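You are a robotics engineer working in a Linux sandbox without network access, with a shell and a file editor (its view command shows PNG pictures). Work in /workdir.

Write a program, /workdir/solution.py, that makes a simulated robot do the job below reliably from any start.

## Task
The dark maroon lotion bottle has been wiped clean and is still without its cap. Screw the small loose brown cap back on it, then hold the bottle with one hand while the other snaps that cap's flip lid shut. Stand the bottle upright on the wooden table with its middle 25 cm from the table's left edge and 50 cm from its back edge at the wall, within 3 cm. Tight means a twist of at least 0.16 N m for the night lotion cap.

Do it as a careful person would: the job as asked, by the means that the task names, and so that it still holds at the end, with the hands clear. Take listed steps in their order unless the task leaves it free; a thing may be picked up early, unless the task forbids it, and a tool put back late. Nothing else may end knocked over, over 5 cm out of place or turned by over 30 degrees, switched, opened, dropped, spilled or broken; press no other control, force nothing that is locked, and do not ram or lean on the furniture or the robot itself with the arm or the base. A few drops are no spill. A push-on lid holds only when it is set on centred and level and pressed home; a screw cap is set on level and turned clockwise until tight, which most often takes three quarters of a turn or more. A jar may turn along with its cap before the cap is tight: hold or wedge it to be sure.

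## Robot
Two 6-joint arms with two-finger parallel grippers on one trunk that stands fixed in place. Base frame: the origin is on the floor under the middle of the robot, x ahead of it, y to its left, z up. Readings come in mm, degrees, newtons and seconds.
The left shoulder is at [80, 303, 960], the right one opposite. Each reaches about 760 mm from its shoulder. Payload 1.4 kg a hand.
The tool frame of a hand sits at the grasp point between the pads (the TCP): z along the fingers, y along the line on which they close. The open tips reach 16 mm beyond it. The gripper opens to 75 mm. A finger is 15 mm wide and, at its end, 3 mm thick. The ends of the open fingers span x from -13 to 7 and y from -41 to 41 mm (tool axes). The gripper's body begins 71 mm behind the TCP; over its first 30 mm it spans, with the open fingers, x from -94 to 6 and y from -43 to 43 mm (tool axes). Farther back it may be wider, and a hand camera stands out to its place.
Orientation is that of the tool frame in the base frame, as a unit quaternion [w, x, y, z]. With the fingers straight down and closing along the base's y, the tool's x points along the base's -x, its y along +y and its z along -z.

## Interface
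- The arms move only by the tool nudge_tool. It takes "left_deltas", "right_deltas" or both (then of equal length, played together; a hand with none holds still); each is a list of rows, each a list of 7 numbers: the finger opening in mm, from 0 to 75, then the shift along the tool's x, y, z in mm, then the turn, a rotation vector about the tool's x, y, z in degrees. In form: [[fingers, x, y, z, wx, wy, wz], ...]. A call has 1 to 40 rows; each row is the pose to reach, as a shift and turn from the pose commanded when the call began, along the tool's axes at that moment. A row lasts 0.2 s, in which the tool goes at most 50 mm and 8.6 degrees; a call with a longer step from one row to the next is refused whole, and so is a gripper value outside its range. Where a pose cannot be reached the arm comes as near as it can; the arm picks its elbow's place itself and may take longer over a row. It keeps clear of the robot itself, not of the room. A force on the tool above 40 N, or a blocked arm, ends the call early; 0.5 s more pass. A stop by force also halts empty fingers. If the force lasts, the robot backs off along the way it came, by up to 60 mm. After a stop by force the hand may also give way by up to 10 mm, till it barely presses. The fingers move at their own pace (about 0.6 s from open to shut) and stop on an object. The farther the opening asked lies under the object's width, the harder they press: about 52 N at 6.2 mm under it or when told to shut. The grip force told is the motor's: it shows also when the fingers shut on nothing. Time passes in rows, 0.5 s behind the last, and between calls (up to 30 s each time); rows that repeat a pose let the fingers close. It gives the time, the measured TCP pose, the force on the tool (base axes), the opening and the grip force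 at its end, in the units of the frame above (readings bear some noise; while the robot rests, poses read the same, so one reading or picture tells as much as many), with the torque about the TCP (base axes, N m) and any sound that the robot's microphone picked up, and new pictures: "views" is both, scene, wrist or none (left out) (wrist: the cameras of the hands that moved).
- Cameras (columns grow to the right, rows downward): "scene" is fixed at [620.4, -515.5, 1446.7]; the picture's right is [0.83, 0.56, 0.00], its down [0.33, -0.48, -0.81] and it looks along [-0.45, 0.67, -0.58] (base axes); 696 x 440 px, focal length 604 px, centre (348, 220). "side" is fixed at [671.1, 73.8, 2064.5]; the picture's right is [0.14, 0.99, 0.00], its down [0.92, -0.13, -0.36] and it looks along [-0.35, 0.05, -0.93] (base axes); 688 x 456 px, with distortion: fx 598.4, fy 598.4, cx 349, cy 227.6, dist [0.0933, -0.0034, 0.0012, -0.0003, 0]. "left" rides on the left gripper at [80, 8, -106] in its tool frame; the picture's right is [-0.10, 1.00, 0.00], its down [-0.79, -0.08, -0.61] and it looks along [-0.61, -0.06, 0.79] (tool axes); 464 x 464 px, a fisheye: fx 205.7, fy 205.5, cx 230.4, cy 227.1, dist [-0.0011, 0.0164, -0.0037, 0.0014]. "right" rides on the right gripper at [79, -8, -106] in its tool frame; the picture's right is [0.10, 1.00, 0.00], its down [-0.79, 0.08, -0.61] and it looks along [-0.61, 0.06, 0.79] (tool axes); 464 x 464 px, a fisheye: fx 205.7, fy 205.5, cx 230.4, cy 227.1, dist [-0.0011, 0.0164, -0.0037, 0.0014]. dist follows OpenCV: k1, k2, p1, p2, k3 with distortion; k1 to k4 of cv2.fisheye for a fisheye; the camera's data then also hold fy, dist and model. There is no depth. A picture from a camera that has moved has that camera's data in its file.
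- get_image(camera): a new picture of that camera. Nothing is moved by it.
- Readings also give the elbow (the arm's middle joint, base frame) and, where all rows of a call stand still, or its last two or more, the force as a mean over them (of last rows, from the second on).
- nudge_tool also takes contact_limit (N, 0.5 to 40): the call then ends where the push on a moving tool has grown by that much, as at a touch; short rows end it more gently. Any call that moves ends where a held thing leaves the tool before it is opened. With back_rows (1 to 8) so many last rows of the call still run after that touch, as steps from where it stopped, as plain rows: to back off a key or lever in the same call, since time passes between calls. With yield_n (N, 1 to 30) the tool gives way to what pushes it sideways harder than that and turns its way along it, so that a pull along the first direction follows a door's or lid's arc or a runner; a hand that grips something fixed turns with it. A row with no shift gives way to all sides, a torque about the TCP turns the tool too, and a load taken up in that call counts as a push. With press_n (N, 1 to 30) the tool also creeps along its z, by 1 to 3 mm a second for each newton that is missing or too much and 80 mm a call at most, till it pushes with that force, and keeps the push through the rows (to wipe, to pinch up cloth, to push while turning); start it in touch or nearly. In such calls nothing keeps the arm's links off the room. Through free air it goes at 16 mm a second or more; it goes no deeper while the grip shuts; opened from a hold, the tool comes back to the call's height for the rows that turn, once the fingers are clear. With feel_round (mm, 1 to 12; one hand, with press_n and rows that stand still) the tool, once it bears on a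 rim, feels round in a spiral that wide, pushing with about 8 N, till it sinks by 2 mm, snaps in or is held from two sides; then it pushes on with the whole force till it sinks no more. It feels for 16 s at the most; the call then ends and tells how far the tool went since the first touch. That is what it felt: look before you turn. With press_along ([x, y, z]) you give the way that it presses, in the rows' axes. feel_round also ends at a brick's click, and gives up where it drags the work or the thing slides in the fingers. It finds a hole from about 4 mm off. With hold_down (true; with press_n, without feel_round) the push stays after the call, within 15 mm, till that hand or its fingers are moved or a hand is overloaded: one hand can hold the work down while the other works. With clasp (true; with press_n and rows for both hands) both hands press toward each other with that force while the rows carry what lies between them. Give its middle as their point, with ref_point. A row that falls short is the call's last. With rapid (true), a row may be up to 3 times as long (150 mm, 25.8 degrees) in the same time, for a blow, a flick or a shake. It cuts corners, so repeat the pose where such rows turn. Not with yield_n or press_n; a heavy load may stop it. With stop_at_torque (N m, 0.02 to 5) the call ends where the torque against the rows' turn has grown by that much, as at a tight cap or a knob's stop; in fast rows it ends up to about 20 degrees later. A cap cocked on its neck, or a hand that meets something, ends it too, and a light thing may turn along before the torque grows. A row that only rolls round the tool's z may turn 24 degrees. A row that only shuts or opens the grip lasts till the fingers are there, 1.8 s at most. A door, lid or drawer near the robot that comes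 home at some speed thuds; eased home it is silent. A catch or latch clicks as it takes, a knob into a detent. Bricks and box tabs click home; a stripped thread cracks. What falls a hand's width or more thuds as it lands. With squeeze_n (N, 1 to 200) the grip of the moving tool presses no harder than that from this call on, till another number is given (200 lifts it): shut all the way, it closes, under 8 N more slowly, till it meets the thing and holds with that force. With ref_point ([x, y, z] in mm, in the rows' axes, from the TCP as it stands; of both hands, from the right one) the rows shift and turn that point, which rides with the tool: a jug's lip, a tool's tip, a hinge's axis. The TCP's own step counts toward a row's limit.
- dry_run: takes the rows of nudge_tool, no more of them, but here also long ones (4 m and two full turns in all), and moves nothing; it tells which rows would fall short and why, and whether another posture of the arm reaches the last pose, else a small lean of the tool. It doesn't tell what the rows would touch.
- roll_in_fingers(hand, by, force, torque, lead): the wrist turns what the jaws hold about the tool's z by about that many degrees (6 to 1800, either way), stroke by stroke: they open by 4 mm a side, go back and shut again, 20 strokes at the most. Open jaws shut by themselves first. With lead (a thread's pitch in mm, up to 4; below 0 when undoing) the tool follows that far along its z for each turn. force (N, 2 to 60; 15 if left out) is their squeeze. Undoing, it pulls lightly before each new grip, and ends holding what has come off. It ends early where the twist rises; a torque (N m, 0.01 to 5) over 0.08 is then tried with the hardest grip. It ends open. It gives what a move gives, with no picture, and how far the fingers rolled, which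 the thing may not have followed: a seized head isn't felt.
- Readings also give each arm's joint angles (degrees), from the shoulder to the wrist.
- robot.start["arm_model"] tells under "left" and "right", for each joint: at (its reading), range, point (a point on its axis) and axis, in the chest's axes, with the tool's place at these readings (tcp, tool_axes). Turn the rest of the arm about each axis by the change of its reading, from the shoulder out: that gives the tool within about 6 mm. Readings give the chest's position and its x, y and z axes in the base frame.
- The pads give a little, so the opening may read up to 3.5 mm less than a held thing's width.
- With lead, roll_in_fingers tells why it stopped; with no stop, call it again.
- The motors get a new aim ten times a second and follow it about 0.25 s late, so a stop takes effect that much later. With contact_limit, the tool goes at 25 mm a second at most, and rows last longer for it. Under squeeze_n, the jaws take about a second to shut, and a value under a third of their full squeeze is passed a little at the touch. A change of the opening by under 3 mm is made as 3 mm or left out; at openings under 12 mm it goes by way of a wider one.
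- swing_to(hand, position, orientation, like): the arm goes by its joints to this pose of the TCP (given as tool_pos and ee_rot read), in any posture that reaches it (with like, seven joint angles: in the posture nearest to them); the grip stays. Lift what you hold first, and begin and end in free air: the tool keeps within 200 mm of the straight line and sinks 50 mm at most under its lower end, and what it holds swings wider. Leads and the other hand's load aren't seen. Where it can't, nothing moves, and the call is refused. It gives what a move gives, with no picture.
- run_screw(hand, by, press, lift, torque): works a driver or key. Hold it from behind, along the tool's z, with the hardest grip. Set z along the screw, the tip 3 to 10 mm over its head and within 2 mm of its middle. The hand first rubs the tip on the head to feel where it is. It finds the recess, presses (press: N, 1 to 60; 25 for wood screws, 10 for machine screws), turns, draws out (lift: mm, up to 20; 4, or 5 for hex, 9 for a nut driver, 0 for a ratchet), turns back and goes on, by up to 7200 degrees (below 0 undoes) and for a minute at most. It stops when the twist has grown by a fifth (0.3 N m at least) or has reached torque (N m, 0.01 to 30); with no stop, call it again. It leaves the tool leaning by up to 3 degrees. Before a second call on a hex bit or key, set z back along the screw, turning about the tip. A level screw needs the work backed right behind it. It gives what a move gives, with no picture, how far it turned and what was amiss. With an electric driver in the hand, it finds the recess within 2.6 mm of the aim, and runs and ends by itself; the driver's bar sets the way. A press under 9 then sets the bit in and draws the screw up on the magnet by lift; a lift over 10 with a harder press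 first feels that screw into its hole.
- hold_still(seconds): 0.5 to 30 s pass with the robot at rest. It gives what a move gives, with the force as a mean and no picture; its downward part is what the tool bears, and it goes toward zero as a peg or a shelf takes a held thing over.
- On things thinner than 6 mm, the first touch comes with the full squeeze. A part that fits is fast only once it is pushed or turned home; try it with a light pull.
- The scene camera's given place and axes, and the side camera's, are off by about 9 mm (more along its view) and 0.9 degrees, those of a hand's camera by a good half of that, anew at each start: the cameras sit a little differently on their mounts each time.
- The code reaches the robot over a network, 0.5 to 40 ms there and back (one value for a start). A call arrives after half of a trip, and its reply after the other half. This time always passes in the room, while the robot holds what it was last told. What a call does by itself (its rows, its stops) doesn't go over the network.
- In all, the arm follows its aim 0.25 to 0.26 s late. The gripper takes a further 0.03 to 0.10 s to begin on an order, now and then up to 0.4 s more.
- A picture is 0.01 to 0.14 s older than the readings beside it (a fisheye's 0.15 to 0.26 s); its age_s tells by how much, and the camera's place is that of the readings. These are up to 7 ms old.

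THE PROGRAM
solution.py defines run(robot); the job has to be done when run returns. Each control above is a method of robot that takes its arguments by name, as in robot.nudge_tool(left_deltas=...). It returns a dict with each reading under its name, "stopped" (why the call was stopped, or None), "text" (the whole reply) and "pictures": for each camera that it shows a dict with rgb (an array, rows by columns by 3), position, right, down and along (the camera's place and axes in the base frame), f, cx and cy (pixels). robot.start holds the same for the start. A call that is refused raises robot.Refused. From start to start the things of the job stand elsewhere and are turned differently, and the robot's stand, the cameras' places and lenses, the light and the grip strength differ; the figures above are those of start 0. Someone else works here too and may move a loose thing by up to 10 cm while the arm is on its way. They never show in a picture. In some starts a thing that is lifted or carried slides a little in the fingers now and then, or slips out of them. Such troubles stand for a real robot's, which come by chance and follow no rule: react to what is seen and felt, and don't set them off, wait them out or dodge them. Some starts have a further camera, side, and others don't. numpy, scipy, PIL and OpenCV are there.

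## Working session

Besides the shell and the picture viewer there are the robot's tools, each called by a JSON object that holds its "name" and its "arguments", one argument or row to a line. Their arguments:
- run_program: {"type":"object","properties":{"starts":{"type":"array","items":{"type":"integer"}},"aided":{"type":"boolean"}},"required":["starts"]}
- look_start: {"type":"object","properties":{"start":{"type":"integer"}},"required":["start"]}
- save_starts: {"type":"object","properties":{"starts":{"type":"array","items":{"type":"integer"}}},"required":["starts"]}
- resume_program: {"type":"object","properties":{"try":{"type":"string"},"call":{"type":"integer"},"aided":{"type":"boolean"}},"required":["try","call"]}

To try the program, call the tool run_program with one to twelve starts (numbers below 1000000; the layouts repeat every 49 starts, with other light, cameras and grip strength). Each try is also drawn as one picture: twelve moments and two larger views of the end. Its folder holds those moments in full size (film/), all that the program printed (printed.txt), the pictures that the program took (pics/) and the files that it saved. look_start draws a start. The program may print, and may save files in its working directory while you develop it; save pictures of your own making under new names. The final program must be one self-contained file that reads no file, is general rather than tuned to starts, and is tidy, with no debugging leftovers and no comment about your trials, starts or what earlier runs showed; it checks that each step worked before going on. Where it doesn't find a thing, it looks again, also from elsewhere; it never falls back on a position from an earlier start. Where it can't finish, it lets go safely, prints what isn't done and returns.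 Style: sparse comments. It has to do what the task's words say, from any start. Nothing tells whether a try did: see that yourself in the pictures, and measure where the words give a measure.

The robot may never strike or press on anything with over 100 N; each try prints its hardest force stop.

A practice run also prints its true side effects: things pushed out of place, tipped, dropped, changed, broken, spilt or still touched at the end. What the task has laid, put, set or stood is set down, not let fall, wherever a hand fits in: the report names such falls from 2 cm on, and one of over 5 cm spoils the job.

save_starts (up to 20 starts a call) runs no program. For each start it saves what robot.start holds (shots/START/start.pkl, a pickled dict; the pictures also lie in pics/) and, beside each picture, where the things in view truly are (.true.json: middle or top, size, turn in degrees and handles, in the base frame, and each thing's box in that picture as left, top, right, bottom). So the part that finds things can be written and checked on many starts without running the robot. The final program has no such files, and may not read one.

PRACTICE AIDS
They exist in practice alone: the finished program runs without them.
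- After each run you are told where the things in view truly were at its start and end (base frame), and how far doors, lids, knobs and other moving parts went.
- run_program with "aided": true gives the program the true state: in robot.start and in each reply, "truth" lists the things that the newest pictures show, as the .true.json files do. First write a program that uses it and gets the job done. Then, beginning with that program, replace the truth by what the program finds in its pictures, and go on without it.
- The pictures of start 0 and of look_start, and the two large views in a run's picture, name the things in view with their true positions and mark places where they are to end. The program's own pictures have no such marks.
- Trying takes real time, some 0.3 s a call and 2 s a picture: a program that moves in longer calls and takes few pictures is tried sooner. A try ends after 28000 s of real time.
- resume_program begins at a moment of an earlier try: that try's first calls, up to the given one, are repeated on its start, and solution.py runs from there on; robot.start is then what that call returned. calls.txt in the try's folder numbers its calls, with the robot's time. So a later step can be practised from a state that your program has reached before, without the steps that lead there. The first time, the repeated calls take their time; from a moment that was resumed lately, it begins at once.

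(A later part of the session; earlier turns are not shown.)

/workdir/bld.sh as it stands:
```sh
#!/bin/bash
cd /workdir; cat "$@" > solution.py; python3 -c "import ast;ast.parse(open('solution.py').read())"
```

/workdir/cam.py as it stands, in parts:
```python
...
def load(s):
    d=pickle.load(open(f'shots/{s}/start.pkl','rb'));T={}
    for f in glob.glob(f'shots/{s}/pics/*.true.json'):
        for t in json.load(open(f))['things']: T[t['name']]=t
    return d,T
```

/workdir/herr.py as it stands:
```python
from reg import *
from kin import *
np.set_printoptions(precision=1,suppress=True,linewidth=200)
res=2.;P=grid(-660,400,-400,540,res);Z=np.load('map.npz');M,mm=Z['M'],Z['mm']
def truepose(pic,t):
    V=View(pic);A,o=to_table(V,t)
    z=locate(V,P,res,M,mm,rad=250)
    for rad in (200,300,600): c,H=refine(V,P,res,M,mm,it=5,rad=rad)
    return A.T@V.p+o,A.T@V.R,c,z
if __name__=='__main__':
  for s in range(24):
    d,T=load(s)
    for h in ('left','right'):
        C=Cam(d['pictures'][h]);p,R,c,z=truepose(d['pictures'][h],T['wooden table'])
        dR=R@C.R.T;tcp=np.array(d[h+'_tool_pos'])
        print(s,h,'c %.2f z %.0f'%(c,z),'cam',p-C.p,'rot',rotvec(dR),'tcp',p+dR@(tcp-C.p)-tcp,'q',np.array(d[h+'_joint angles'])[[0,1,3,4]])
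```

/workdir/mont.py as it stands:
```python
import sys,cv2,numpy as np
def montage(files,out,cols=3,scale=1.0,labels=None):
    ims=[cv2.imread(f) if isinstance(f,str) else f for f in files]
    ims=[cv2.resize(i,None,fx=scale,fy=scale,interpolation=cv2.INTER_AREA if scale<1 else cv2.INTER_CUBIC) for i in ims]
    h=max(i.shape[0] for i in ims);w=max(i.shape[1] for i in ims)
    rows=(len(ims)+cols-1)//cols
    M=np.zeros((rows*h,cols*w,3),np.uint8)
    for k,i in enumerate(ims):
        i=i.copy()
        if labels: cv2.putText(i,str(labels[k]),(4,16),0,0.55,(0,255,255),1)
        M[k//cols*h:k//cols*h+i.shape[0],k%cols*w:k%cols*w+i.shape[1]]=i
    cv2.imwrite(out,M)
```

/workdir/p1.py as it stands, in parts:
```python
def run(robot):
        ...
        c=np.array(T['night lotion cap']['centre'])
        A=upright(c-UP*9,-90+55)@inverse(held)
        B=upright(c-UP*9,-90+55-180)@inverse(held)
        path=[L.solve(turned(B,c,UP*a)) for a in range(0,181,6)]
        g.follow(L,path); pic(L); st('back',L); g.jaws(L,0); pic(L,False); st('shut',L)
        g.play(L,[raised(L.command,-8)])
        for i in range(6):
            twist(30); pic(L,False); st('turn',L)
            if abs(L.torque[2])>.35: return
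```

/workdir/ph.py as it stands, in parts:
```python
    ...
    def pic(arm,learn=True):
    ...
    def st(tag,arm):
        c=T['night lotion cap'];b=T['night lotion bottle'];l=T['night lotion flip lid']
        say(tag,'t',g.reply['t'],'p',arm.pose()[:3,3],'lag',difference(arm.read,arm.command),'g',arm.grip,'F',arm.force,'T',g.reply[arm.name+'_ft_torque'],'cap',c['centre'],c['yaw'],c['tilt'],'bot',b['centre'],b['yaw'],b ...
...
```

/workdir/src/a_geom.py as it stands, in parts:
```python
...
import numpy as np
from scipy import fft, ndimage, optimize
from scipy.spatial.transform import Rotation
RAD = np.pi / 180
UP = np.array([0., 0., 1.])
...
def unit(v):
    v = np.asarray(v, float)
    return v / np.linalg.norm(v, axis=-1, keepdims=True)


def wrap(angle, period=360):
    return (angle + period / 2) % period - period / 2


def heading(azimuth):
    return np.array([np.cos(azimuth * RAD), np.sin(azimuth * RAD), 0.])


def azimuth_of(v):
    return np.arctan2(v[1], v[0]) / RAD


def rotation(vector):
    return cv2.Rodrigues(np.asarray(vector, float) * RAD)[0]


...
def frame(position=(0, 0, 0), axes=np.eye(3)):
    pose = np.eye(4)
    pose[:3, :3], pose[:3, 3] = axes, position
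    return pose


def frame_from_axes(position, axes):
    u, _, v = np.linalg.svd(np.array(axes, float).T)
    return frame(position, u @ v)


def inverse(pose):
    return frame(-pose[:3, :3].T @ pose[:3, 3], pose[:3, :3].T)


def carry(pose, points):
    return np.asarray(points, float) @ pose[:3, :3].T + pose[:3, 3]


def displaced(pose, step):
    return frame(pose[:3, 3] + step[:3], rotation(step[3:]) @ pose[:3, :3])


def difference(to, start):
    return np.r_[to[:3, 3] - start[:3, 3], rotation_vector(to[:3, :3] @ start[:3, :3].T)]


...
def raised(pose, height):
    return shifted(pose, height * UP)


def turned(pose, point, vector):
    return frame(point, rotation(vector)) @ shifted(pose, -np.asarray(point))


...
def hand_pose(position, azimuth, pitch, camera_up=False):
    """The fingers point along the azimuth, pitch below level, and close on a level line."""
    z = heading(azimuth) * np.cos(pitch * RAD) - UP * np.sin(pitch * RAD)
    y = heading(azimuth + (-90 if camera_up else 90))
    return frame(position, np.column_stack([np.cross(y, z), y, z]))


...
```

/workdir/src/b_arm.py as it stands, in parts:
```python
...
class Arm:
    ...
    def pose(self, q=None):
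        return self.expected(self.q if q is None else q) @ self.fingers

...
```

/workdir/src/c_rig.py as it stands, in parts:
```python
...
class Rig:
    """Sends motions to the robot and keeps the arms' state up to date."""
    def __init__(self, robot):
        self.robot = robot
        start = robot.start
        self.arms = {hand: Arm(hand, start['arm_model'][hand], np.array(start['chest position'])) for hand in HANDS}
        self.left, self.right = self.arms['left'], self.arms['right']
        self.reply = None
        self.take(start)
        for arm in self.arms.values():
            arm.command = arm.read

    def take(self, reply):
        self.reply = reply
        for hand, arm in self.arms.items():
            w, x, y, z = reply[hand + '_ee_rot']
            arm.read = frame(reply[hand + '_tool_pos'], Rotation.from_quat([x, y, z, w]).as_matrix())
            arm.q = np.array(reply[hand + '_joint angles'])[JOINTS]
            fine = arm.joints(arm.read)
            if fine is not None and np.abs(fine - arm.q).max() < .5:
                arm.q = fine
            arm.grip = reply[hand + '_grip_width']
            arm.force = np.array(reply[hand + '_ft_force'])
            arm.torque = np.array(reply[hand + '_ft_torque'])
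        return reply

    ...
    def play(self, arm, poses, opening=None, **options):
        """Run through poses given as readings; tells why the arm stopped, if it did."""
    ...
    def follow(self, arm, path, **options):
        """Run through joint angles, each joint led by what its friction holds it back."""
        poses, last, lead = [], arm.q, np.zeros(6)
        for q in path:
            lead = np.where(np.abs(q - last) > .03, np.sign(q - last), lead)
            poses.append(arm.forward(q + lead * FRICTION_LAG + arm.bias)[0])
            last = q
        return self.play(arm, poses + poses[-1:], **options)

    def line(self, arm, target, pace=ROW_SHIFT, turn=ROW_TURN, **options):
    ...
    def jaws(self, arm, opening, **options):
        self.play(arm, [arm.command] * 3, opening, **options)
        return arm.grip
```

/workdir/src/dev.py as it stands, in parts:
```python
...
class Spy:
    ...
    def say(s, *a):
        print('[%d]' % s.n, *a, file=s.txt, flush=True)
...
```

```bash
cd /workdir; d=$(ls -d runs/* | tail -1); echo $d; sed -n '/===/,$p' $d/log.txt
```

```text
runs/015_start6
[65] === regrip
[66] relaxed t 85.4 p [398.9  76.8 891.5] lag [ 0.2  0.2  0.9  0.1 -0.2 -0.1] g 27.7 F [ 0.4 -0.5  0.9] T [0.06, 0.11, 0.01] cap [393.0, 73.0, 883.0] 150.0 2 bot [395.0, 71.0, 816.0] 155.0 2 lid 100.2
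[68] pic left c 0.57 innov [-2.2 -0.4 -1.5  0.4 -0.2 -0.1] err [-0.2 -0.5 -2.4  3.6  1.3  0.1]
[69] open t 86.7 p [396.8  76.4 890. ] lag [ 0.1  0.   0.9 -0.  -0.2 -0.1] g 75.0 F [-0.1 -0.8  0.3] T [0.03, -0.01, 0.01] cap [393.0, 72.0, 883.0] 150.0 2 bot [395.0, 71.0, 816.0] 155.0 2 lid 100.2
[71] pic left c 0.63 innov [-0.6 -0.7 -0.2 -0.1  0.  -0.2] err [ 9.6 13.9 -4.   3.   2.4 -0.2]
[71] back t 94.5 p [393.   68.3 890.2] lag [-0.6 -0.7 -3.9  0.5  0.5 -0.4] g 75.0 F [ 3.7 -2.3 -0.3] T [0.02, 0.06, -0.02] cap [393.0, 72.0, 883.0] 150.0 2 bot [395.0, 71.0, 816.0] 155.0 2 lid 100.2
[73] shut t 96.8 p [393.4  68.3 890.1] lag [-0.2 -0.7 -3.9  0.2  0.3 -0.1] g 28.2 F [ 0.4 -0.3  0.8] T [0.1, 0.06, 0.01] cap [393.0, 72.0, 883.0] 150.0 2 bot [395.0, 71.0, 816.0] 155.0 2 lid 100.1
[76] turn t 99.3 p [391.4  69.8 889.8] lag [ 0.1 -0.3  3.9 -0.1 -0.5  0.8] g 28.2 F [-3.5  1.6 -0.3] T [0.29, 0.14, 0.08] cap [393.0, 74.0, 883.0] 121.0 3 bot [395.0, 71.0, 816.0] 155.0 3 lid 99.5
[78] turn t 101.1 p [391.5  73.2 889.5] lag [ 1.8  1.   3.6  0.1 -0.7  0.9] g 28.2 F [-7.1  3.7 -0.6] T [0.19, -0.22, 0.14] cap [393.0, 74.0, 882.0] 92.0 3 bot [395.0, 72.0, 816.0] 155.0 3 lid 99.2
[80] turn t 102.8 p [391.4  75.4 889.7] lag [ 1.9  0.3  3.9  0.1 -0.9  0.8] g 28.2 F [-5.2  3.3  0. ] T [0.2, -0.24, 0.1] cap [394.0, 75.0, 882.0] 63.0 3 bot [395.0, 72.0, 816.0] 155.0 3 lid 99.1
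[82] turn t 104.6 p [394.2  76.3 889.5] lag [ 3.5 -1.4  3.7  0.1 -0.9  0.8] g 28.2 F [ 3.7 -3.5  3.5] T [0.2, -0.19, 0.14] cap [395.0, 74.0, 882.0] 33.0 3 bot [396.0, 71.0, 816.0] 155.0 3 lid 99.1
[84] turn t 106.4 p [396.3  77.5 888.8] lag [ 3.2 -2.2  3.3 -0.3 -1.1  1.1] g 28.2 F [ 2.2 -3.1  1.9] T [0.16, -0.27, 0.13] cap [395.0, 74.0, 882.0] 5.0 3 bot [396.0, 71.0, 816.0] 155.0 3 lid 99.9
[86] turn t 108.2 p [397.6  77.  888.3] lag [ 1.2 -3.3  2.7 -0.8 -0.4  2.4] g 28.2 F [-2.5  1.3  0.1] T [0.1, -0.03, 0.48] cap [394.0, 74.0, 881.0] -23.0 3 bot [395.0, 71.0, 816.0] 155.0 3 lid 101.7
```

```bash
cd /workdir; sed -i 's/            if abs(L.torque\[2\])>.35: return/            if abs(L.torque[2])>.35: break\n        break/' p1.py; cp p1.py p1c.py; cat >> p1.py <<'E'
    say('+++ over')
    for i in range(6):
        g.play(L,[turned(L.command,(L.read@held)[:3,3],-UP*4)]*2); pic(L,False); st('over',L); say(g.reply['right_ft_torque'])
    for i in range(5):
        g.play(L,[turned(L.command,(L.read@held)[:3,3],UP*6)]*2); pic(L,False); st('undo',L)
E
echo "015_start6 86" > replay.txt; ./bld.sh src/a_geom.py src/b_arm.py src/c_rig.py src/dev.py ph.py p1.py
```

```text
(no output)
```

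{"name": "resume_program", "arguments": {
  "try": "015_start6",
  "call": 86,
  "aided": true
}}

```text
start 6: the program ran to its end; ended at 133 s after 22 calls; force stops 0; side effects: lotion labelled is still touched; lotion labelled/cap is still touched; lotion labelled lid is still touched; picture: runs/016_start6/film.png
truly, at the start (base frame, mm): night lotion bottle middle [401.0, -21.0, 815.0], turned 141.0 degrees; night lotion flip lid middle [371.0, 94.0, 783.0], turned to 100.0 degrees (shut 0.0, open 150.0); wooden table top [548.0, -330.0, 750.0], turned -90.0 degrees; night lotion cap middle [350.0, 94.0, 759.0], turned -90.0 degrees
truly, at the end (base frame, mm): night lotion bottle middle [395.0, 71.0, 815.0], turned 154.0 degrees; night lotion flip lid middle [402.0, 93.0, 904.0], turned to 101.8 degrees (shut 0.0, open 150.0); wooden table top [548.0, -330.0, 750.0], turned -90.0 degrees; night lotion cap middle [394.0, 73.0, 881.0], turned -20.0 degrees; elbow rub bottle middle [801.0, 115.0, 815.0], turned -94.0 degrees; foot talc bottle middle [824.0, -40.0, 800.0], turned -93.0 degrees
truly, parts that move: night lotion flip lid turns from 0 (shut) to 150 (open) degrees: 100 at the start, 99.1 to 109.8 on the way, 101.8 at the end
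```

```bash
cd /workdir; d=$(ls -d runs/* | tail -1); echo $d; sed -n '/+++/,$p' $d/log.txt; cp p1c.py p1.py; cat >> p1.py <<'E'
    say('+++ lid')
    P=L.pose(); g.line(L,P); g.jaws(L,75); pic(L); st('open',L)
    c=np.array(T['night lotion cap']['centre']); phi=T['night lotion cap']['yaw']+90; u=heading(phi)
    g.line(L,raised(L.pose(),60),pace=15); pic(L); st('up',L)
    az=wrap(phi+180)
    def tip(r,z): return hand_pose(c+u*r+UP*(z-9+16),az,90)@frame([-3,0,0])
    g.line(L,tip(42,62),opening=0); g.jaws(L,0); pic(L); st('behind',L)
    g.line(L,tip(42,36),pace=8); pic(L); st('low',L)
    for r,z in ((32,36),(24,36),(16,36),(8,36),(0,35),(-5,32),(-6,27),(-6,22),(-6,17),(-6,12),(-6,7),(-6,2),(-6,-3),(-6,40)):
        g.line(L,tip(r,z),pace=5); pic(L,False); pic(R,False); st('push %d %d'%(r,z),L)
E
./bld.sh src/a_geom.py src/b_arm.py src/c_rig.py src/dev.py ph.py p1.py
```

```text
runs/016_start6
[86] +++ over
[88] over t 122.9 p [397.9  76.5 888.5] lag [ 1.3 -4.3  3.  -0.6 -0.4  3. ] g 28.2 F [ 3.7 -5.8  2.3] T [0.07, -0.13, 0.54] cap [395.0, 73.0, 881.0] -26.0 2 bot [396.0, 71.0, 816.0] 155.0 2 lid 102.1
[88] [-0.2, 0.25, -0.42]
[90] over t 123.9 p [398.1  76.4 888.2] lag [ 1.4 -4.8  2.9 -0.9 -0.4  2.5] g 28.2 F [-0.1 -2.7  1.1] T [0.13, -0.22, 0.55] cap [395.0, 73.0, 881.0] -31.0 2 bot [396.0, 71.0, 816.0] 155.0 2 lid 102.7
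[90] [-0.15, 0.35, -0.42]
[92] over t 124.8 p [398.7  76.4 888.1] lag [ 1.6 -5.3  3.  -1.  -0.5  3. ] g 28.2 F [ 2.5 -5.   1.1] T [0.21, 0.04, 0.63] cap [395.0, 73.0, 881.0] -34.0 2 bot [396.0, 71.0, 816.0] 155.0 2 lid 103.4
[92] [-0.3, 0.17, -0.52]
[94] over t 125.8 p [398.8  76.5 888.1] lag [ 1.2 -5.3  3.  -1.7 -0.1  5.7] g 28.3 F [ 3.2 -6.5  3.1] T [0.31, 0.12, 1.11] cap [395.0, 73.0, 881.0] -35.0 2 bot [396.0, 70.0, 816.0] 154.0 2 lid 105.0
[94] [-0.34, 0.18, -0.97]
[96] over t 126.7 p [399.3  76.6 888.2] lag [ 1.2 -5.4  3.1 -2.4  0.3  7.4] g 28.3 F [ 1.5 -6.1  2.1] T [0.23, 0.12, 1.42] cap [395.0, 73.0, 881.0] -36.0 2 bot [396.0, 70.0, 816.0] 153.0 2 lid 107.5
[96] [-0.42, 0.16, -1.23]
[98] over t 127.7 p [400.   74.9 888.3] lag [ 1.3 -7.3  3.3 -2.8  0.4  8.7] g 28.6 F [ 1.2 -6.5  0.9] T [0.12, -0.01, 1.64] cap [396.0, 71.0, 881.0] -37.0 2 bot [396.0, 69.0, 816.0] 152.0 2 lid 109.8
[98] [-0.43, 0.23, -1.43]
[100] undo t 128.7 p [399.1  73.8 887.9] lag [ 1.8 -8.4  3.  -2.7  0.1  3.2] g 28.5 F [ 4.3 -4.9  2.7] T [-0.05, -0.02, 0.72] cap [396.0, 71.0, 881.0] -37.0 2 bot [396.0, 69.0, 816.0] 152.0 2 lid 109.4
[102] undo t 129.6 p [399.9  74.3 888.2] lag [ 3.9 -7.6  3.3 -1.9 -0.8 -0.8] g 28.3 F [ 2.1 -1.9  1.1] T [-0.08, 0.06, -0.07] cap [396.0, 71.0, 881.0] -36.0 2 bot [397.0, 70.0, 815.0] 152.0 2 lid 105.5
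[104] undo t 130.6 p [399.1  75.1 888.6] lag [ 4.  -6.   3.6 -1.1 -1.2 -3. ] g 28.2 F [ 0.8 -1.2 -0.1] T [-0.06, -0.01, -0.42] cap [395.0, 72.0, 881.0] -33.0 1 bot [396.0, 70.0, 815.0] 154.0 1 lid 103.7
[106] undo t 131.5 p [397.4  76.2 888.3] lag [ 2.8 -3.9  3.  -0.7 -1.  -2.5] g 28.2 F [-3.6  3.1  0.3] T [-0.1, -0.1, -0.39] cap [394.0, 73.0, 881.0] -27.0 1 bot [395.0, 71.0, 815.0] 154.0 1 lid 102.1
[108] undo t 132.5 p [397.   75.8 888.4] lag [ 2.4 -3.3  2.8 -0.8 -0.7 -1.8] g 28.2 F [-4.1  4.9 -0.6] T [-0.02, -0.01, -0.25] cap [394.0, 73.0, 881.0] -20.0 1 bot [395.0, 71.0, 815.0] 154.0 1 lid 101.8
```

{"name": "resume_program", "arguments": {
  "try": "015_start6",
  "call": 86,
  "aided": true
}}

```text
start 6: the program ran to its end; ended at 154 s after 52 calls; force stops 0; side effects: lotion labelled is still touched; picture: runs/017_start6/film.png
truly, at the start (base frame, mm): night lotion bottle middle [401.0, -21.0, 815.0], turned 141.0 degrees; night lotion flip lid middle [371.0, 94.0, 783.0], turned to 100.0 degrees (shut 0.0, open 150.0); wooden table top [548.0, -330.0, 750.0], turned -90.0 degrees; night lotion cap middle [350.0, 94.0, 759.0], turned -90.0 degrees
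truly, at the end (base frame, mm): night lotion bottle middle [398.0, 69.0, 815.0], turned 154.0 degrees; night lotion flip lid middle [398.0, 69.0, 894.0], turned to -0.0 degrees (shut 0.0, open 150.0); wooden table top [548.0, -330.0, 750.0], turned -90.0 degrees; night lotion cap middle [398.0, 69.0, 881.0], turned -24.0 degrees; elbow rub bottle middle [801.0, 115.0, 815.0], turned -94.0 degrees; elbow rub flip lid middle [801.0, 115.0, 893.0], turned to -0.0 degrees (shut 0.0, open 150.0); elbow rub cap middle [801.0, 115.0, 880.0], turned -94.0 degrees; hand lotion bottle middle [816.0, 35.0, 809.0], turned -90.0 degrees; hand lotion cap middle [816.0, 35.0, 868.0], turned -90.0 degrees; hand lotion flip lid middle [816.0, 35.0, 880.0], turned to -0.0 degrees (shut 0.0, open 150.0); foot talc cap middle [824.0, -40.0, 849.0], turned -93.0 degrees; foot talc flip lid middle [824.0, -40.0, 862.0], turned to -0.0 degrees (shut 0.0, open 150.0); foot talc bottle middle [824.0, -40.0, 800.0], turned -93.0 degrees
truly, parts that move: night lotion flip lid turns from 0 (shut) to 150 (open) degrees: 100 at the start, -0 to 102 on the way, -0 at the end; foot talc flip lid turns from 0 (shut) to 150 (open) degrees: -0 at the start, -0 to -0 on the way, -0 at the end; elbow rub flip lid turns from 0 (shut) to 150 (open) degrees: -0 at the start, -0 to -0 on the way, -0 at the end; hand lotion flip lid turns from 0 (shut) to 150 (open) degrees: -0 at the start, -0 to -0 on the way, -0 at the end
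```

```bash
cd /workdir; d=$(ls -d runs/* | tail -1); echo $d; sed -n '/+++/,$p' $d/log.txt
```

```text
runs/017_start6
[86] +++ lid
[89] pic left c 0.60 innov [-0.1 -0.2 -0.2 -0.1  0.  -0.1] err [ 0.  -0.7 -2.6  3.5  1.4  0.1]
[89] open t 126.2 p [398.5  75.8 888.6] lag [ 0.9 -1.2  0.5 -0.2 -0.3 -0.1] g 74.5 F [-0.4 -0.4 -0.7] T [-0.05, -0.03, -0.01] cap [394.0, 72.0, 881.0] -23.0 2 bot [395.0, 70.0, 816.0] 155.0 2 lid 102.0
[91] pic left c 0.73 innov [-0.6 -0.6 -1.1  0.1  0.2 -0. ] err [-0.4 -1.6 -3.3  3.6  1.5  0.1]
[91] up t 128.8 p [397.9  76.3 947.3] lag [-0.8  1.2 -7.5  0.6  0.9 -0. ] g 74.5 F [-3.4  1.9 -4.4] T [-0.03, -0.05, -0.01] cap [394.0, 72.0, 881.0] -23.0 2 bot [395.0, 70.0, 816.0] 155.0 2 lid 102.0
[94] pic left c 0.78 innov [ 0.7 -1.2  1.4 -0.2 -0.2  0.1] err [ 0.4 -3.5 -0.9  3.3  1.6  0.1]
[94] behind t 131.6 p [411.4 108.  951.2] lag [ 0.1 -1.   3.  -0.3 -0.4 -0.3] g 0.0 F [-4.7  2.6 -1. ] T [-0.04, 0.01, -0.04] cap [394.0, 72.0, 881.0] -23.0 2 bot [395.0, 70.0, 816.0] 155.0 2 lid 102.0
[96] pic left c 0.75 innov [ 0.9  1.   0.9 -0.  -0.1  0.3] err [ 0.8 -1.5 -0.7  3.4  1.6  0.3]
[96] low t 133.9 p [408.9 107.3 923.8] lag [ 1.5  0.6  6.4 -0.3 -0.8  0.3] g 0.0 F [0.6 0.9 1.4] T [0.03, 0.04, 0.02] cap [394.0, 72.0, 881.0] -23.0 2 bot [396.0, 70.0, 816.0] 155.0 2 lid 102.0
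[99] push 32 36 t 135.9 p [404.4  99.8 923.4] lag [-0.1  2.7  2.3  0.  -0.3 -0.3] g 0.0 F [-2.1  2.7 -0.5] T [-0.06, 0.04, -0.05] cap [394.0, 72.0, 881.0] -23.0 2 bot [396.0, 70.0, 816.0] 154.0 2 lid 99.1
[102] push 24 36 t 137.1 p [401.6  93.  925.2] lag [-0.3  4.7  4.2  0.5 -0.1 -0.3] g 0.0 F [-3.5  3.6 -0.7] T [-0.01, -0.01, -0.01] cap [394.0, 72.0, 881.0] -23.0 2 bot [396.0, 70.0, 816.0] 154.0 2 lid 84.8
[105] push 16 36 t 138.3 p [399.   84.3 924.4] lag [-0.8  4.   3.5  0.5 -0.1 -0.3] g 0.0 F [-1.9  3.4 -0.2] T [0.07, -0.02, -0.03] cap [394.0, 72.0, 881.0] -23.0 2 bot [396.0, 70.0, 816.0] 154.0 2 lid 65.3
[108] push 8 36 t 139.5 p [395.3  77.5 923.4] lag [-1.2  4.6  2.5  0.5 -0.1 -0.4] g 0.0 F [-3.1  3.  -1.4] T [0.04, 0.0, -0.04] cap [394.0, 71.0, 881.0] -23.0 2 bot [396.0, 70.0, 816.0] 154.0 2 lid 50.3
[111] push 0 35 t 140.7 p [391.5  70.3 922.4] lag [-0.8  3.9  2.6  0.2 -0.3 -0.3] g 0.0 F [-3.   3.4 -0.7] T [0.04, 0.0, -0.04] cap [394.0, 71.0, 881.0] -23.0 2 bot [396.0, 70.0, 816.0] 154.0 2 lid 29.9
[114] push -5 32 t 141.8 p [391.   65.9 919.6] lag [-0.7  4.4  2.6  0.3  0.1 -0.4] g 0.0 F [-2.4  3.5 -1. ] T [0.05, 0.03, 0.0] cap [394.0, 71.0, 881.0] -23.0 2 bot [396.0, 70.0, 816.0] 154.0 2 lid 10.0
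[117] push -6 27 t 143.0 p [391.1  64.3 917.2] lag [ 3.5  1.6  9.3 -0.3 -0.9 -0.4] g 0.0 F [ 3.5 -1.8  5.1] T [-0.04, 0.13, -0.02] cap [394.0, 71.0, 881.0] -23.0 2 bot [396.0, 70.0, 816.0] 154.0 2 lid 9.8
[120] push -6 22 t 144.2 p [390.9  63.9 916.6] lag [ 3.4  1.1 13.8  0.1 -1.3 -0.4] g 0.0 F [ 4.2 -3.4  8. ] T [0.01, 0.13, -0.05] cap [394.0, 71.0, 881.0] -23.0 2 bot [396.0, 70.0, 816.0] 154.0 2 lid 9.5
[123] push -6 17 t 145.6 p [392.3  65.3 916.1] lag [ 2.5 -0.2 18.4 -0.2 -1.6 -0.1] g 0.0 F [ 2.  -3.   9.2] T [0.06, 0.17, -0.01] cap [394.0, 71.0, 881.0] -23.0 2 bot [396.0, 70.0, 816.0] 154.0 2 lid 9.4
[124]    | heard: click
[126] push -6 12 t 147.2 p [392.2  63.9 912.9] lag [ 3.5 -0.3 20.3 -0.7 -2.1  0.1] g 0.0 F [ 0.3 -1.   8.9] T [0.04, 0.14, -0.01] cap [395.0, 71.0, 881.0] -23.0 1 bot [396.0, 70.0, 816.0] 154.0 1 lid -0.0
[129] push -6 7 t 148.8 p [394.2  62.3 912.2] lag [ 5.6 -1.9 24.7 -0.9 -2.7  0.1] g 0.0 F [ 2.  -1.9 10.5] T [0.06, 0.14, -0.02] cap [397.0, 69.0, 881.0] -24.0 0 bot [397.0, 69.0, 815.0] 154.0 0 lid -0.0
[132] push -6 2 t 150.6 p [395.   62.2 911.7] lag [ 5.2 -3.4 29.3 -1.1 -3.   0.2] g 0.0 F [ 1.9 -3.4 12.3] T [0.09, 0.19, 0.02] cap [397.0, 69.0, 881.0] -24.0 0 bot [397.0, 69.0, 815.0] 154.0 0 lid -0.0
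[135] push -6 -3 t 152.6 p [394.8  61.9 911.2] lag [ 6.3 -2.5 34.  -1.1 -3.6  0.1] g 0.0 F [ 1.9 -1.6 15.4] T [0.12, 0.24, 0.02] cap [398.0, 69.0, 881.0] -24.0 0 bot [398.0, 69.0, 815.0] 154.0 0 lid -0.0
[138] push -6 40 t 154.2 p [391.1  63.8 926.9] lag [-0.4 -0.5  2.  -0.2 -0.3 -0.1] g 0.0 F [-1.8  0.6  0.3] T [0.01, -0.02, 0.02] cap [398.0, 69.0, 881.0] -24.0 0 bot [398.0, 69.0, 815.0] 154.0 0 lid -0.0
```

```bash
cd /workdir; cat > src/b_arm.py <<'E'


# ---------------------------------------------------------------- arms

JOINTS = [0, 1, 3, 4, 5, 6]
FRICTION_LAG = np.array([.25, .75, .45, .3, .25, .35])
# Spread of the six joints' angles, of the camera's mount and of the arm's stand (shifts, then turns).
CONSTANT_ERROR = np.r_[[1.2, 1.8, 1.8, 2.5, 1.5, 1.5], [4, 4, 7, .4, .4, .4], [5, 5, 3, .2, .2, .5]]
SMOOTH_ERROR = np.r_[[.15, .3, .3, .4, .3, .3], [.7] * 3, [.1] * 3, [0] * 6]
CHANCE_ERROR = np.r_[[.15, .07, .07, .12, .15, .25], [.3] * 3, [.05] * 3, [0] * 6]


def box(xs, ys, zs):
    return np.array([(x, y, z) for x in xs for y in ys for z in zs], float)


def tube(start, end, radius, count=12):
    start, end = np.array(start, float), np.array(end, float)
    across = np.linalg.svd((end - start)[None])[2][1:]
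    angles = np.arange(count) * 2 * np.pi / count
    ring = radius * np.column_stack([np.cos(angles), np.sin(angles)]) @ across
    return np.vstack([start + ring, end + ring])


def gripper_parts(opening):
    """Convex pieces of a hand in its tool frame: the fingers' ends and roots, rail, motor, camera."""
    end = np.array([(5.5, 0, 16), (0, 0, 16), (-5, 0, 13), (5.5, 3, 16), (0, 3, 16),
                    (6, 0, -17), (6, 15, -17), (-33, 0, -17), (-33, 4, -17)])
    root = np.vstack([end[5:], [(6, 27, -45), (6, 27, -62), (6, 0, -71), (-88, 0, -71), (-88, 6, -71)]])
    fingers = [(part + (0, opening / 2, 0)) * (1, side, 1) for part in (end, root) for side in (-1, 1)]
    return fingers + [box((-94, 6), (-43, 43), (-101, -71)), tube((-44, 0, -101), (-44, 0, -200), 33),
                      box((62, 102), (-26, 26), (-128, -90))]


class Arm:
    """Kinematics of one arm, and a regression of where its hand truly is against its readings."""

    def __init__(self, name, model, chest):
        self.name = name
        self.at = np.array(model['at'])[JOINTS]
        self.range = np.array(model['range'])[JOINTS]
        self.points = np.array(model['point'])[JOINTS] + chest
        self.axes = unit(np.array(model['axis'])[JOINTS])
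        self.tool = frame_from_axes(np.array(model['tcp']) + chest, model['tool_axes'])
        p, a, z = self.points, self.axes, self.tool[:3, 2]
        wrist = p[5] + a[5] * ((p[4] - p[5]) @ a[5])
        self.wrist = carry(inverse(self.tool), wrist)
        self.base = np.r_[p[0, :2], p[1, 2]]
        self.links = np.linalg.norm([p[1] - self.base, p[2] - p[1], p[3] - p[2], wrist - p[3]], axis=1)
        normal = heading(azimuth_of(wrist - self.base) + 90)
        self.signs = np.sign([a[0, 2], *(a[1:4] @ normal), np.cross(a[4], z) @ normal, a[5] @ z])
        self.zero = self.at - self.signs * self.plain_angles(self.tool)
        self.samples, self.weights = [], None
        self.mount = self.fingers = self.command = self.read = self.q = self.grip = self.force = self.torque = None
        self.opening = 75.

    def forward(self, q):
        """The tool's pose as it is read, and a point and the axis of each joint."""
        pose, points, axes = np.eye(4), [], []
        for point, axis, angle in zip(self.points, self.axes, q - self.at):
            points.append(carry(pose, point))
            axes.append(pose[:3, :3] @ axis)
            turn = rotation(axis * angle)
            pose = pose @ frame(point - turn @ point, turn)
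        return pose @ self.tool, np.array(points), np.array(axes)

    def plain_angles(self, pose):
        offset, upper, lower, drop = self.links
        wrist = carry(pose, self.wrist) - self.base
        bearing = np.arctan2(wrist[1], wrist[0])
        c, s, (x, y, z) = np.cos(bearing), np.sin(bearing), pose[:3, :3].T
        dip, lean = np.arctan2(z[2], z[0] * c + z[1] * s), z[1] * c - z[0] * s
        r = np.hypot(wrist[0], wrist[1]) - offset - drop * np.cos(dip)
        h = wrist[2] - drop * np.sin(dip)
        bend = (upper ** 2 + r * r + h * h - lower ** 2) / (2 * upper * np.hypot(r, h))
        if abs(bend) > 1:
            return None
        first = np.arctan2(h, r) + np.arccos(bend)
        second = np.arctan2(h - upper * np.sin(first), r - upper * np.cos(first))
        roll = np.arctan2(x[1] * c - x[0] * s, y[1] * c - y[0] * s)
        return np.array([bearing, -first, first - second, second - dip, np.arcsin(lean), roll]) / RAD

    def joints(self, pose):
        angles = self.plain_angles(pose)
        if angles is None:
            return None
        middle = self.range.mean(1)
        return middle + wrap(self.signs * angles + self.zero - middle)

    def slack(self, q):
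        """Degrees left to the nearest joint's end; the elbow ends where it is nearly straight."""
        return min((q - self.range[:, 0]).min(), (self.range[:, 1] - q).min(), (q[2] - self.zero[2] - 14) / 2)

    def sources(self, q):
        """The camera's pose as it is read, and how each source of error moves it."""
        pose, points, axes = self.forward(q)
        camera, tool = pose @ self.mount, pose[:3, :3].T
        pivots = np.vstack([points, [camera[:3, 3]] * 3, [self.base] * 3])
        turns = np.vstack([axes, tool, np.eye(3)])
        turns = np.hstack([np.cross(turns, camera[:3, 3] - pivots) * RAD, turns])
        shifts = np.hstack([np.vstack([tool, np.eye(3)]), np.zeros((6, 3))])
        return camera, np.vstack([turns[:6], shifts[:3], turns[6:9], shifts[3:], turns[9:]]).T

    @staticmethod
    def covariance(a, b):
        """Between the camera's errors at two lists of (joint angles, sources, ...)."""
        gap = np.array([s[0] for s in a])[:, None] - np.array([s[0] for s in b])
        near = np.exp(-((gap / [25, 25, 25, 25, 25, 60]) ** 2).sum(-1) / 2)[..., None]
        variance = CONSTANT_ERROR ** 2 + near * SMOOTH_ERROR ** 2
        variance = variance + (np.abs(gap).max(-1, keepdims=True) < 1e-9) * CHANCE_ERROR ** 2
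        left = np.array([s[1] for s in a])[:, None] * variance[:, :, None]
        full = left @ np.array([s[1].T for s in b])
        return full.transpose(0, 2, 1, 3).reshape(6 * len(a), 6 * len(b))

    def gram(self):
        return self.covariance(self.samples, self.samples) + linalg.block_diag(*[s[3] for s in self.samples])

    def learn(self, q, camera, doubt):
        """Take in where the hand's camera was found at these joint angles."""
        read, sources = self.sources(q)
        self.samples.append((q, sources, difference(camera, read), doubt))
        self.weights = np.linalg.solve(self.gram(), np.concatenate([s[2] for s in self.samples]))

    def camera(self, q):
        read, sources = self.sources(q)
        if not self.samples:
            return read
        return displaced(read, self.covariance([(q, sources)], self.samples) @ self.weights)

    def doubt(self, q):
        here = [(q, self.sources(q)[1])]
        doubt = self.covariance(here, here)
        if self.samples:
            shared = self.covariance(here, self.samples)
            doubt = doubt - shared @ np.linalg.solve(self.gram(), shared.T)
        return doubt

    def pose(self, q=None):
        """Where the fingers truly are."""
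        return self.camera(self.q if q is None else q) @ self.fingers

    def solve(self, target, margin=1):
        """Joint angles that truly bring the fingers to the target, or None."""
        q, aim = self.joints(target), target
        for _ in range(3):
            if q is None:
                return None
            aim = target @ inverse(self.pose(q)) @ aim
            q = self.joints(aim)
        return q if q is not None and self.slack(q) >= margin else None

    def parts(self, q, opening):
        """Convex pieces of the hand, then of the arm, in the room."""
        pose, (_, shoulder, elbow, knuckle, _, _) = self.pose(q), self.forward(q)[1]
        wrist = carry(pose, self.wrist)
        past = unit(wrist - knuckle) * 35
        links = [tube(knuckle - past, wrist + past, 55), tube(elbow, knuckle, 50), tube(shoulder, elbow, 50)]
        return [carry(pose, part) for part in gripper_parts(opening)] + links
E
sed -i 's/from scipy import fft, ndimage, optimize/from scipy import fft, linalg, ndimage, optimize/' src/a_geom.py
python3 - <<'E'
s=open('/workdir/src/c_rig.py').read()
s=s.replace("""        for arm in self.arms.values():
            arm.command = arm.read
""","""        for hand, arm in self.arms.items():
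            picture = start['pictures'].get(hand) or robot.get_image(camera=hand)['pictures'][hand]
            arm.command = arm.read
            arm.mount = inverse(arm.read) @ camera_pose(picture)
            arm.fingers = inverse(arm.mount)
""").replace(" + arm.bias","")
open('/workdir/src/c_rig.py','w').write(s)
E
cat > src/d_view.py <<'E'


# ---------------------------------------------------------------- pictures

TABLE = 750.


def camera_pose(picture):
    return frame_from_axes(picture['position'], [picture['right'], picture['down'], picture['along']])


def blur(image, sigma):
    return cv2.GaussianBlur(image, (0, 0), sigma)


def sample(image, pixels, outside=0.):
    pixels = np.clip(pixels, -9, 9999).astype(np.float32)
    flat = pixels.reshape(-1, 2)
    padded = np.vstack([flat, np.zeros((-len(flat) % 512 + 512, 2), np.float32)]).reshape(-1, 512, 2)
    values = cv2.remap(image, padded, None, cv2.INTER_LINEAR, borderValue=outside)
    return values.ravel()[:len(flat)].reshape(pixels.shape[:-1])


class View:
    """A picture with its lens, its pose and what its colours tell."""

    def __init__(self, name, picture):
        self.name, self.rgb = name, np.asarray(picture['rgb'])
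        self.pose = self.given = camera_pose(picture)
        self.focal = np.array([picture['f'], picture.get('fy') or picture['f']], float)
        self.centre = np.array([picture['cx'], picture['cy']], float)
        self.fisheye = picture.get('model') == 'fisheye'
        self.dist = np.r_[picture.get('dist', []), np.zeros(5)]
        self.q = None
        self.free = np.ones(self.rgb.shape[:2], np.float32)
        if self.fisheye:
            rows, columns = np.indices(self.free.shape)
            self.free[np.hypot(columns - self.centre[0], rows - self.centre[1]) > min(self.free.shape) / 2 - 6] = 0

    @property
    def position(self):
        return self.pose[:3, 3]

    def project(self, points):
        local = (np.asarray(points, float) - self.position) @ self.pose[:3, :3]
        xy, z, k = local[..., :2], local[..., 2:], self.dist
        if self.fisheye:
            r = np.linalg.norm(xy, axis=-1, keepdims=True) + 1e-9
            t = np.arctan2(r, z)
            t2 = np.minimum(t * t, 2)
            xy = xy / r * t * (1 + t2 * (k[0] + t2 * (k[1] + t2 * (k[2] + t2 * k[3]))))
        else:
            xy = xy / np.maximum(z, 1e-3)
            r2 = np.minimum((xy ** 2).sum(-1, keepdims=True), 1.5)
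            skew = 2 * (xy @ k[[3, 2]])[..., None]
            xy = xy * (1 + r2 * (k[0] + r2 * (k[1] + r2 * k[4])) + np.clip(skew, -.1, .1)) + r2 * k[[3, 2]]
        return xy * self.focal + self.centre

    def hide(self, parts):
        """Leave out the pixels that these convex pieces cover."""
        mask = np.zeros(self.free.shape, np.uint8)
        for part in parts:
            if ((part - self.position) @ self.pose[:3, 2]).min() > (-30 if self.fisheye else 50):
                pixels = np.clip(self.project(part), -2000, 3000)
                cv2.fillConvexPoly(mask, cv2.convexHull(np.round(pixels).astype(np.int32)), 1)
        self.free[cv2.dilate(mask, np.ones((3, 3), np.uint8)) > 0] = 0
E
cat > lib.py <<'E'
import glob,pickle,time,sys,os
from mont import montage
exec(''.join(open(f).read() for f in sorted(glob.glob('/workdir/src/[a-y]_*.py'))))
np.set_printoptions(precision=1,suppress=True,linewidth=200)
def calls(name):
    f=open('/workdir/runs/%s/calls.pkl'%name,'rb');out=[]
    while True:
        try: out.append(pickle.load(f))
        except EOFError: return out
class Stub:
    def __init__(s,start): s.start=start
def big(im,k=2): return cv2.resize(np.ascontiguousarray(im[...,::-1]),None,fx=k,fy=k,interpolation=cv2.INTER_CUBIC)
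def bright(rgb,g=.6): return (255*(rgb/255.)**g).astype(np.uint8)
def dots(im,px,col,k=2,r=1):
    for p in px: cv2.circle(im,tuple(np.round((np.asarray(p)+.5)*k-.5).astype(int)),r,col,-1)
E
cat > t1.py <<'E'
from lib import *
import herr
C=calls('017_start6');g=Rig(Stub(C[0][2]));T={t['name']:t for t in C[0][2]['truth']};ims=[]
for n,(name,k,r) in enumerate(C):
    if 'left_tool_pos' in r: g.take(r)
    if name=='get_image':
        arm=g.arms[k['camera']];p=dict(r['pictures'][arm.name]);V=View(arm.name,p)
        if n<42 or n in(68,69,88,89,97,98):
            e=arm.camera(arm.q);p.update(position=e[:3,3],right=e[:3,0],down=e[:3,1],along=e[:3,2]);pp,RR,c,z=herr.truepose(p,T['wooden table']);arm.learn(arm.q,frame(pp,RR),np.eye(6)*.01)
        if n in(35,37,68,69,98,99):
            V.pose=arm.camera(arm.q);im=big(bright(V.rgb),1.4)
            for a in (g.left,g.right):
                for i,part in enumerate(a.parts(a.q,a.grip)):
                    if a is arm and i>5: continue
                    h=cv2.convexHull((np.clip(V.project(part),-999,999)*1.4).astype(np.int32));cv2.polylines(im,[h],True,(0,255,0) if a is arm else (255,255,0),1)
            ims.append(im)
montage(ims,'v/a.png',3)
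E
python3 t1.py
```

```text
(no output)
```

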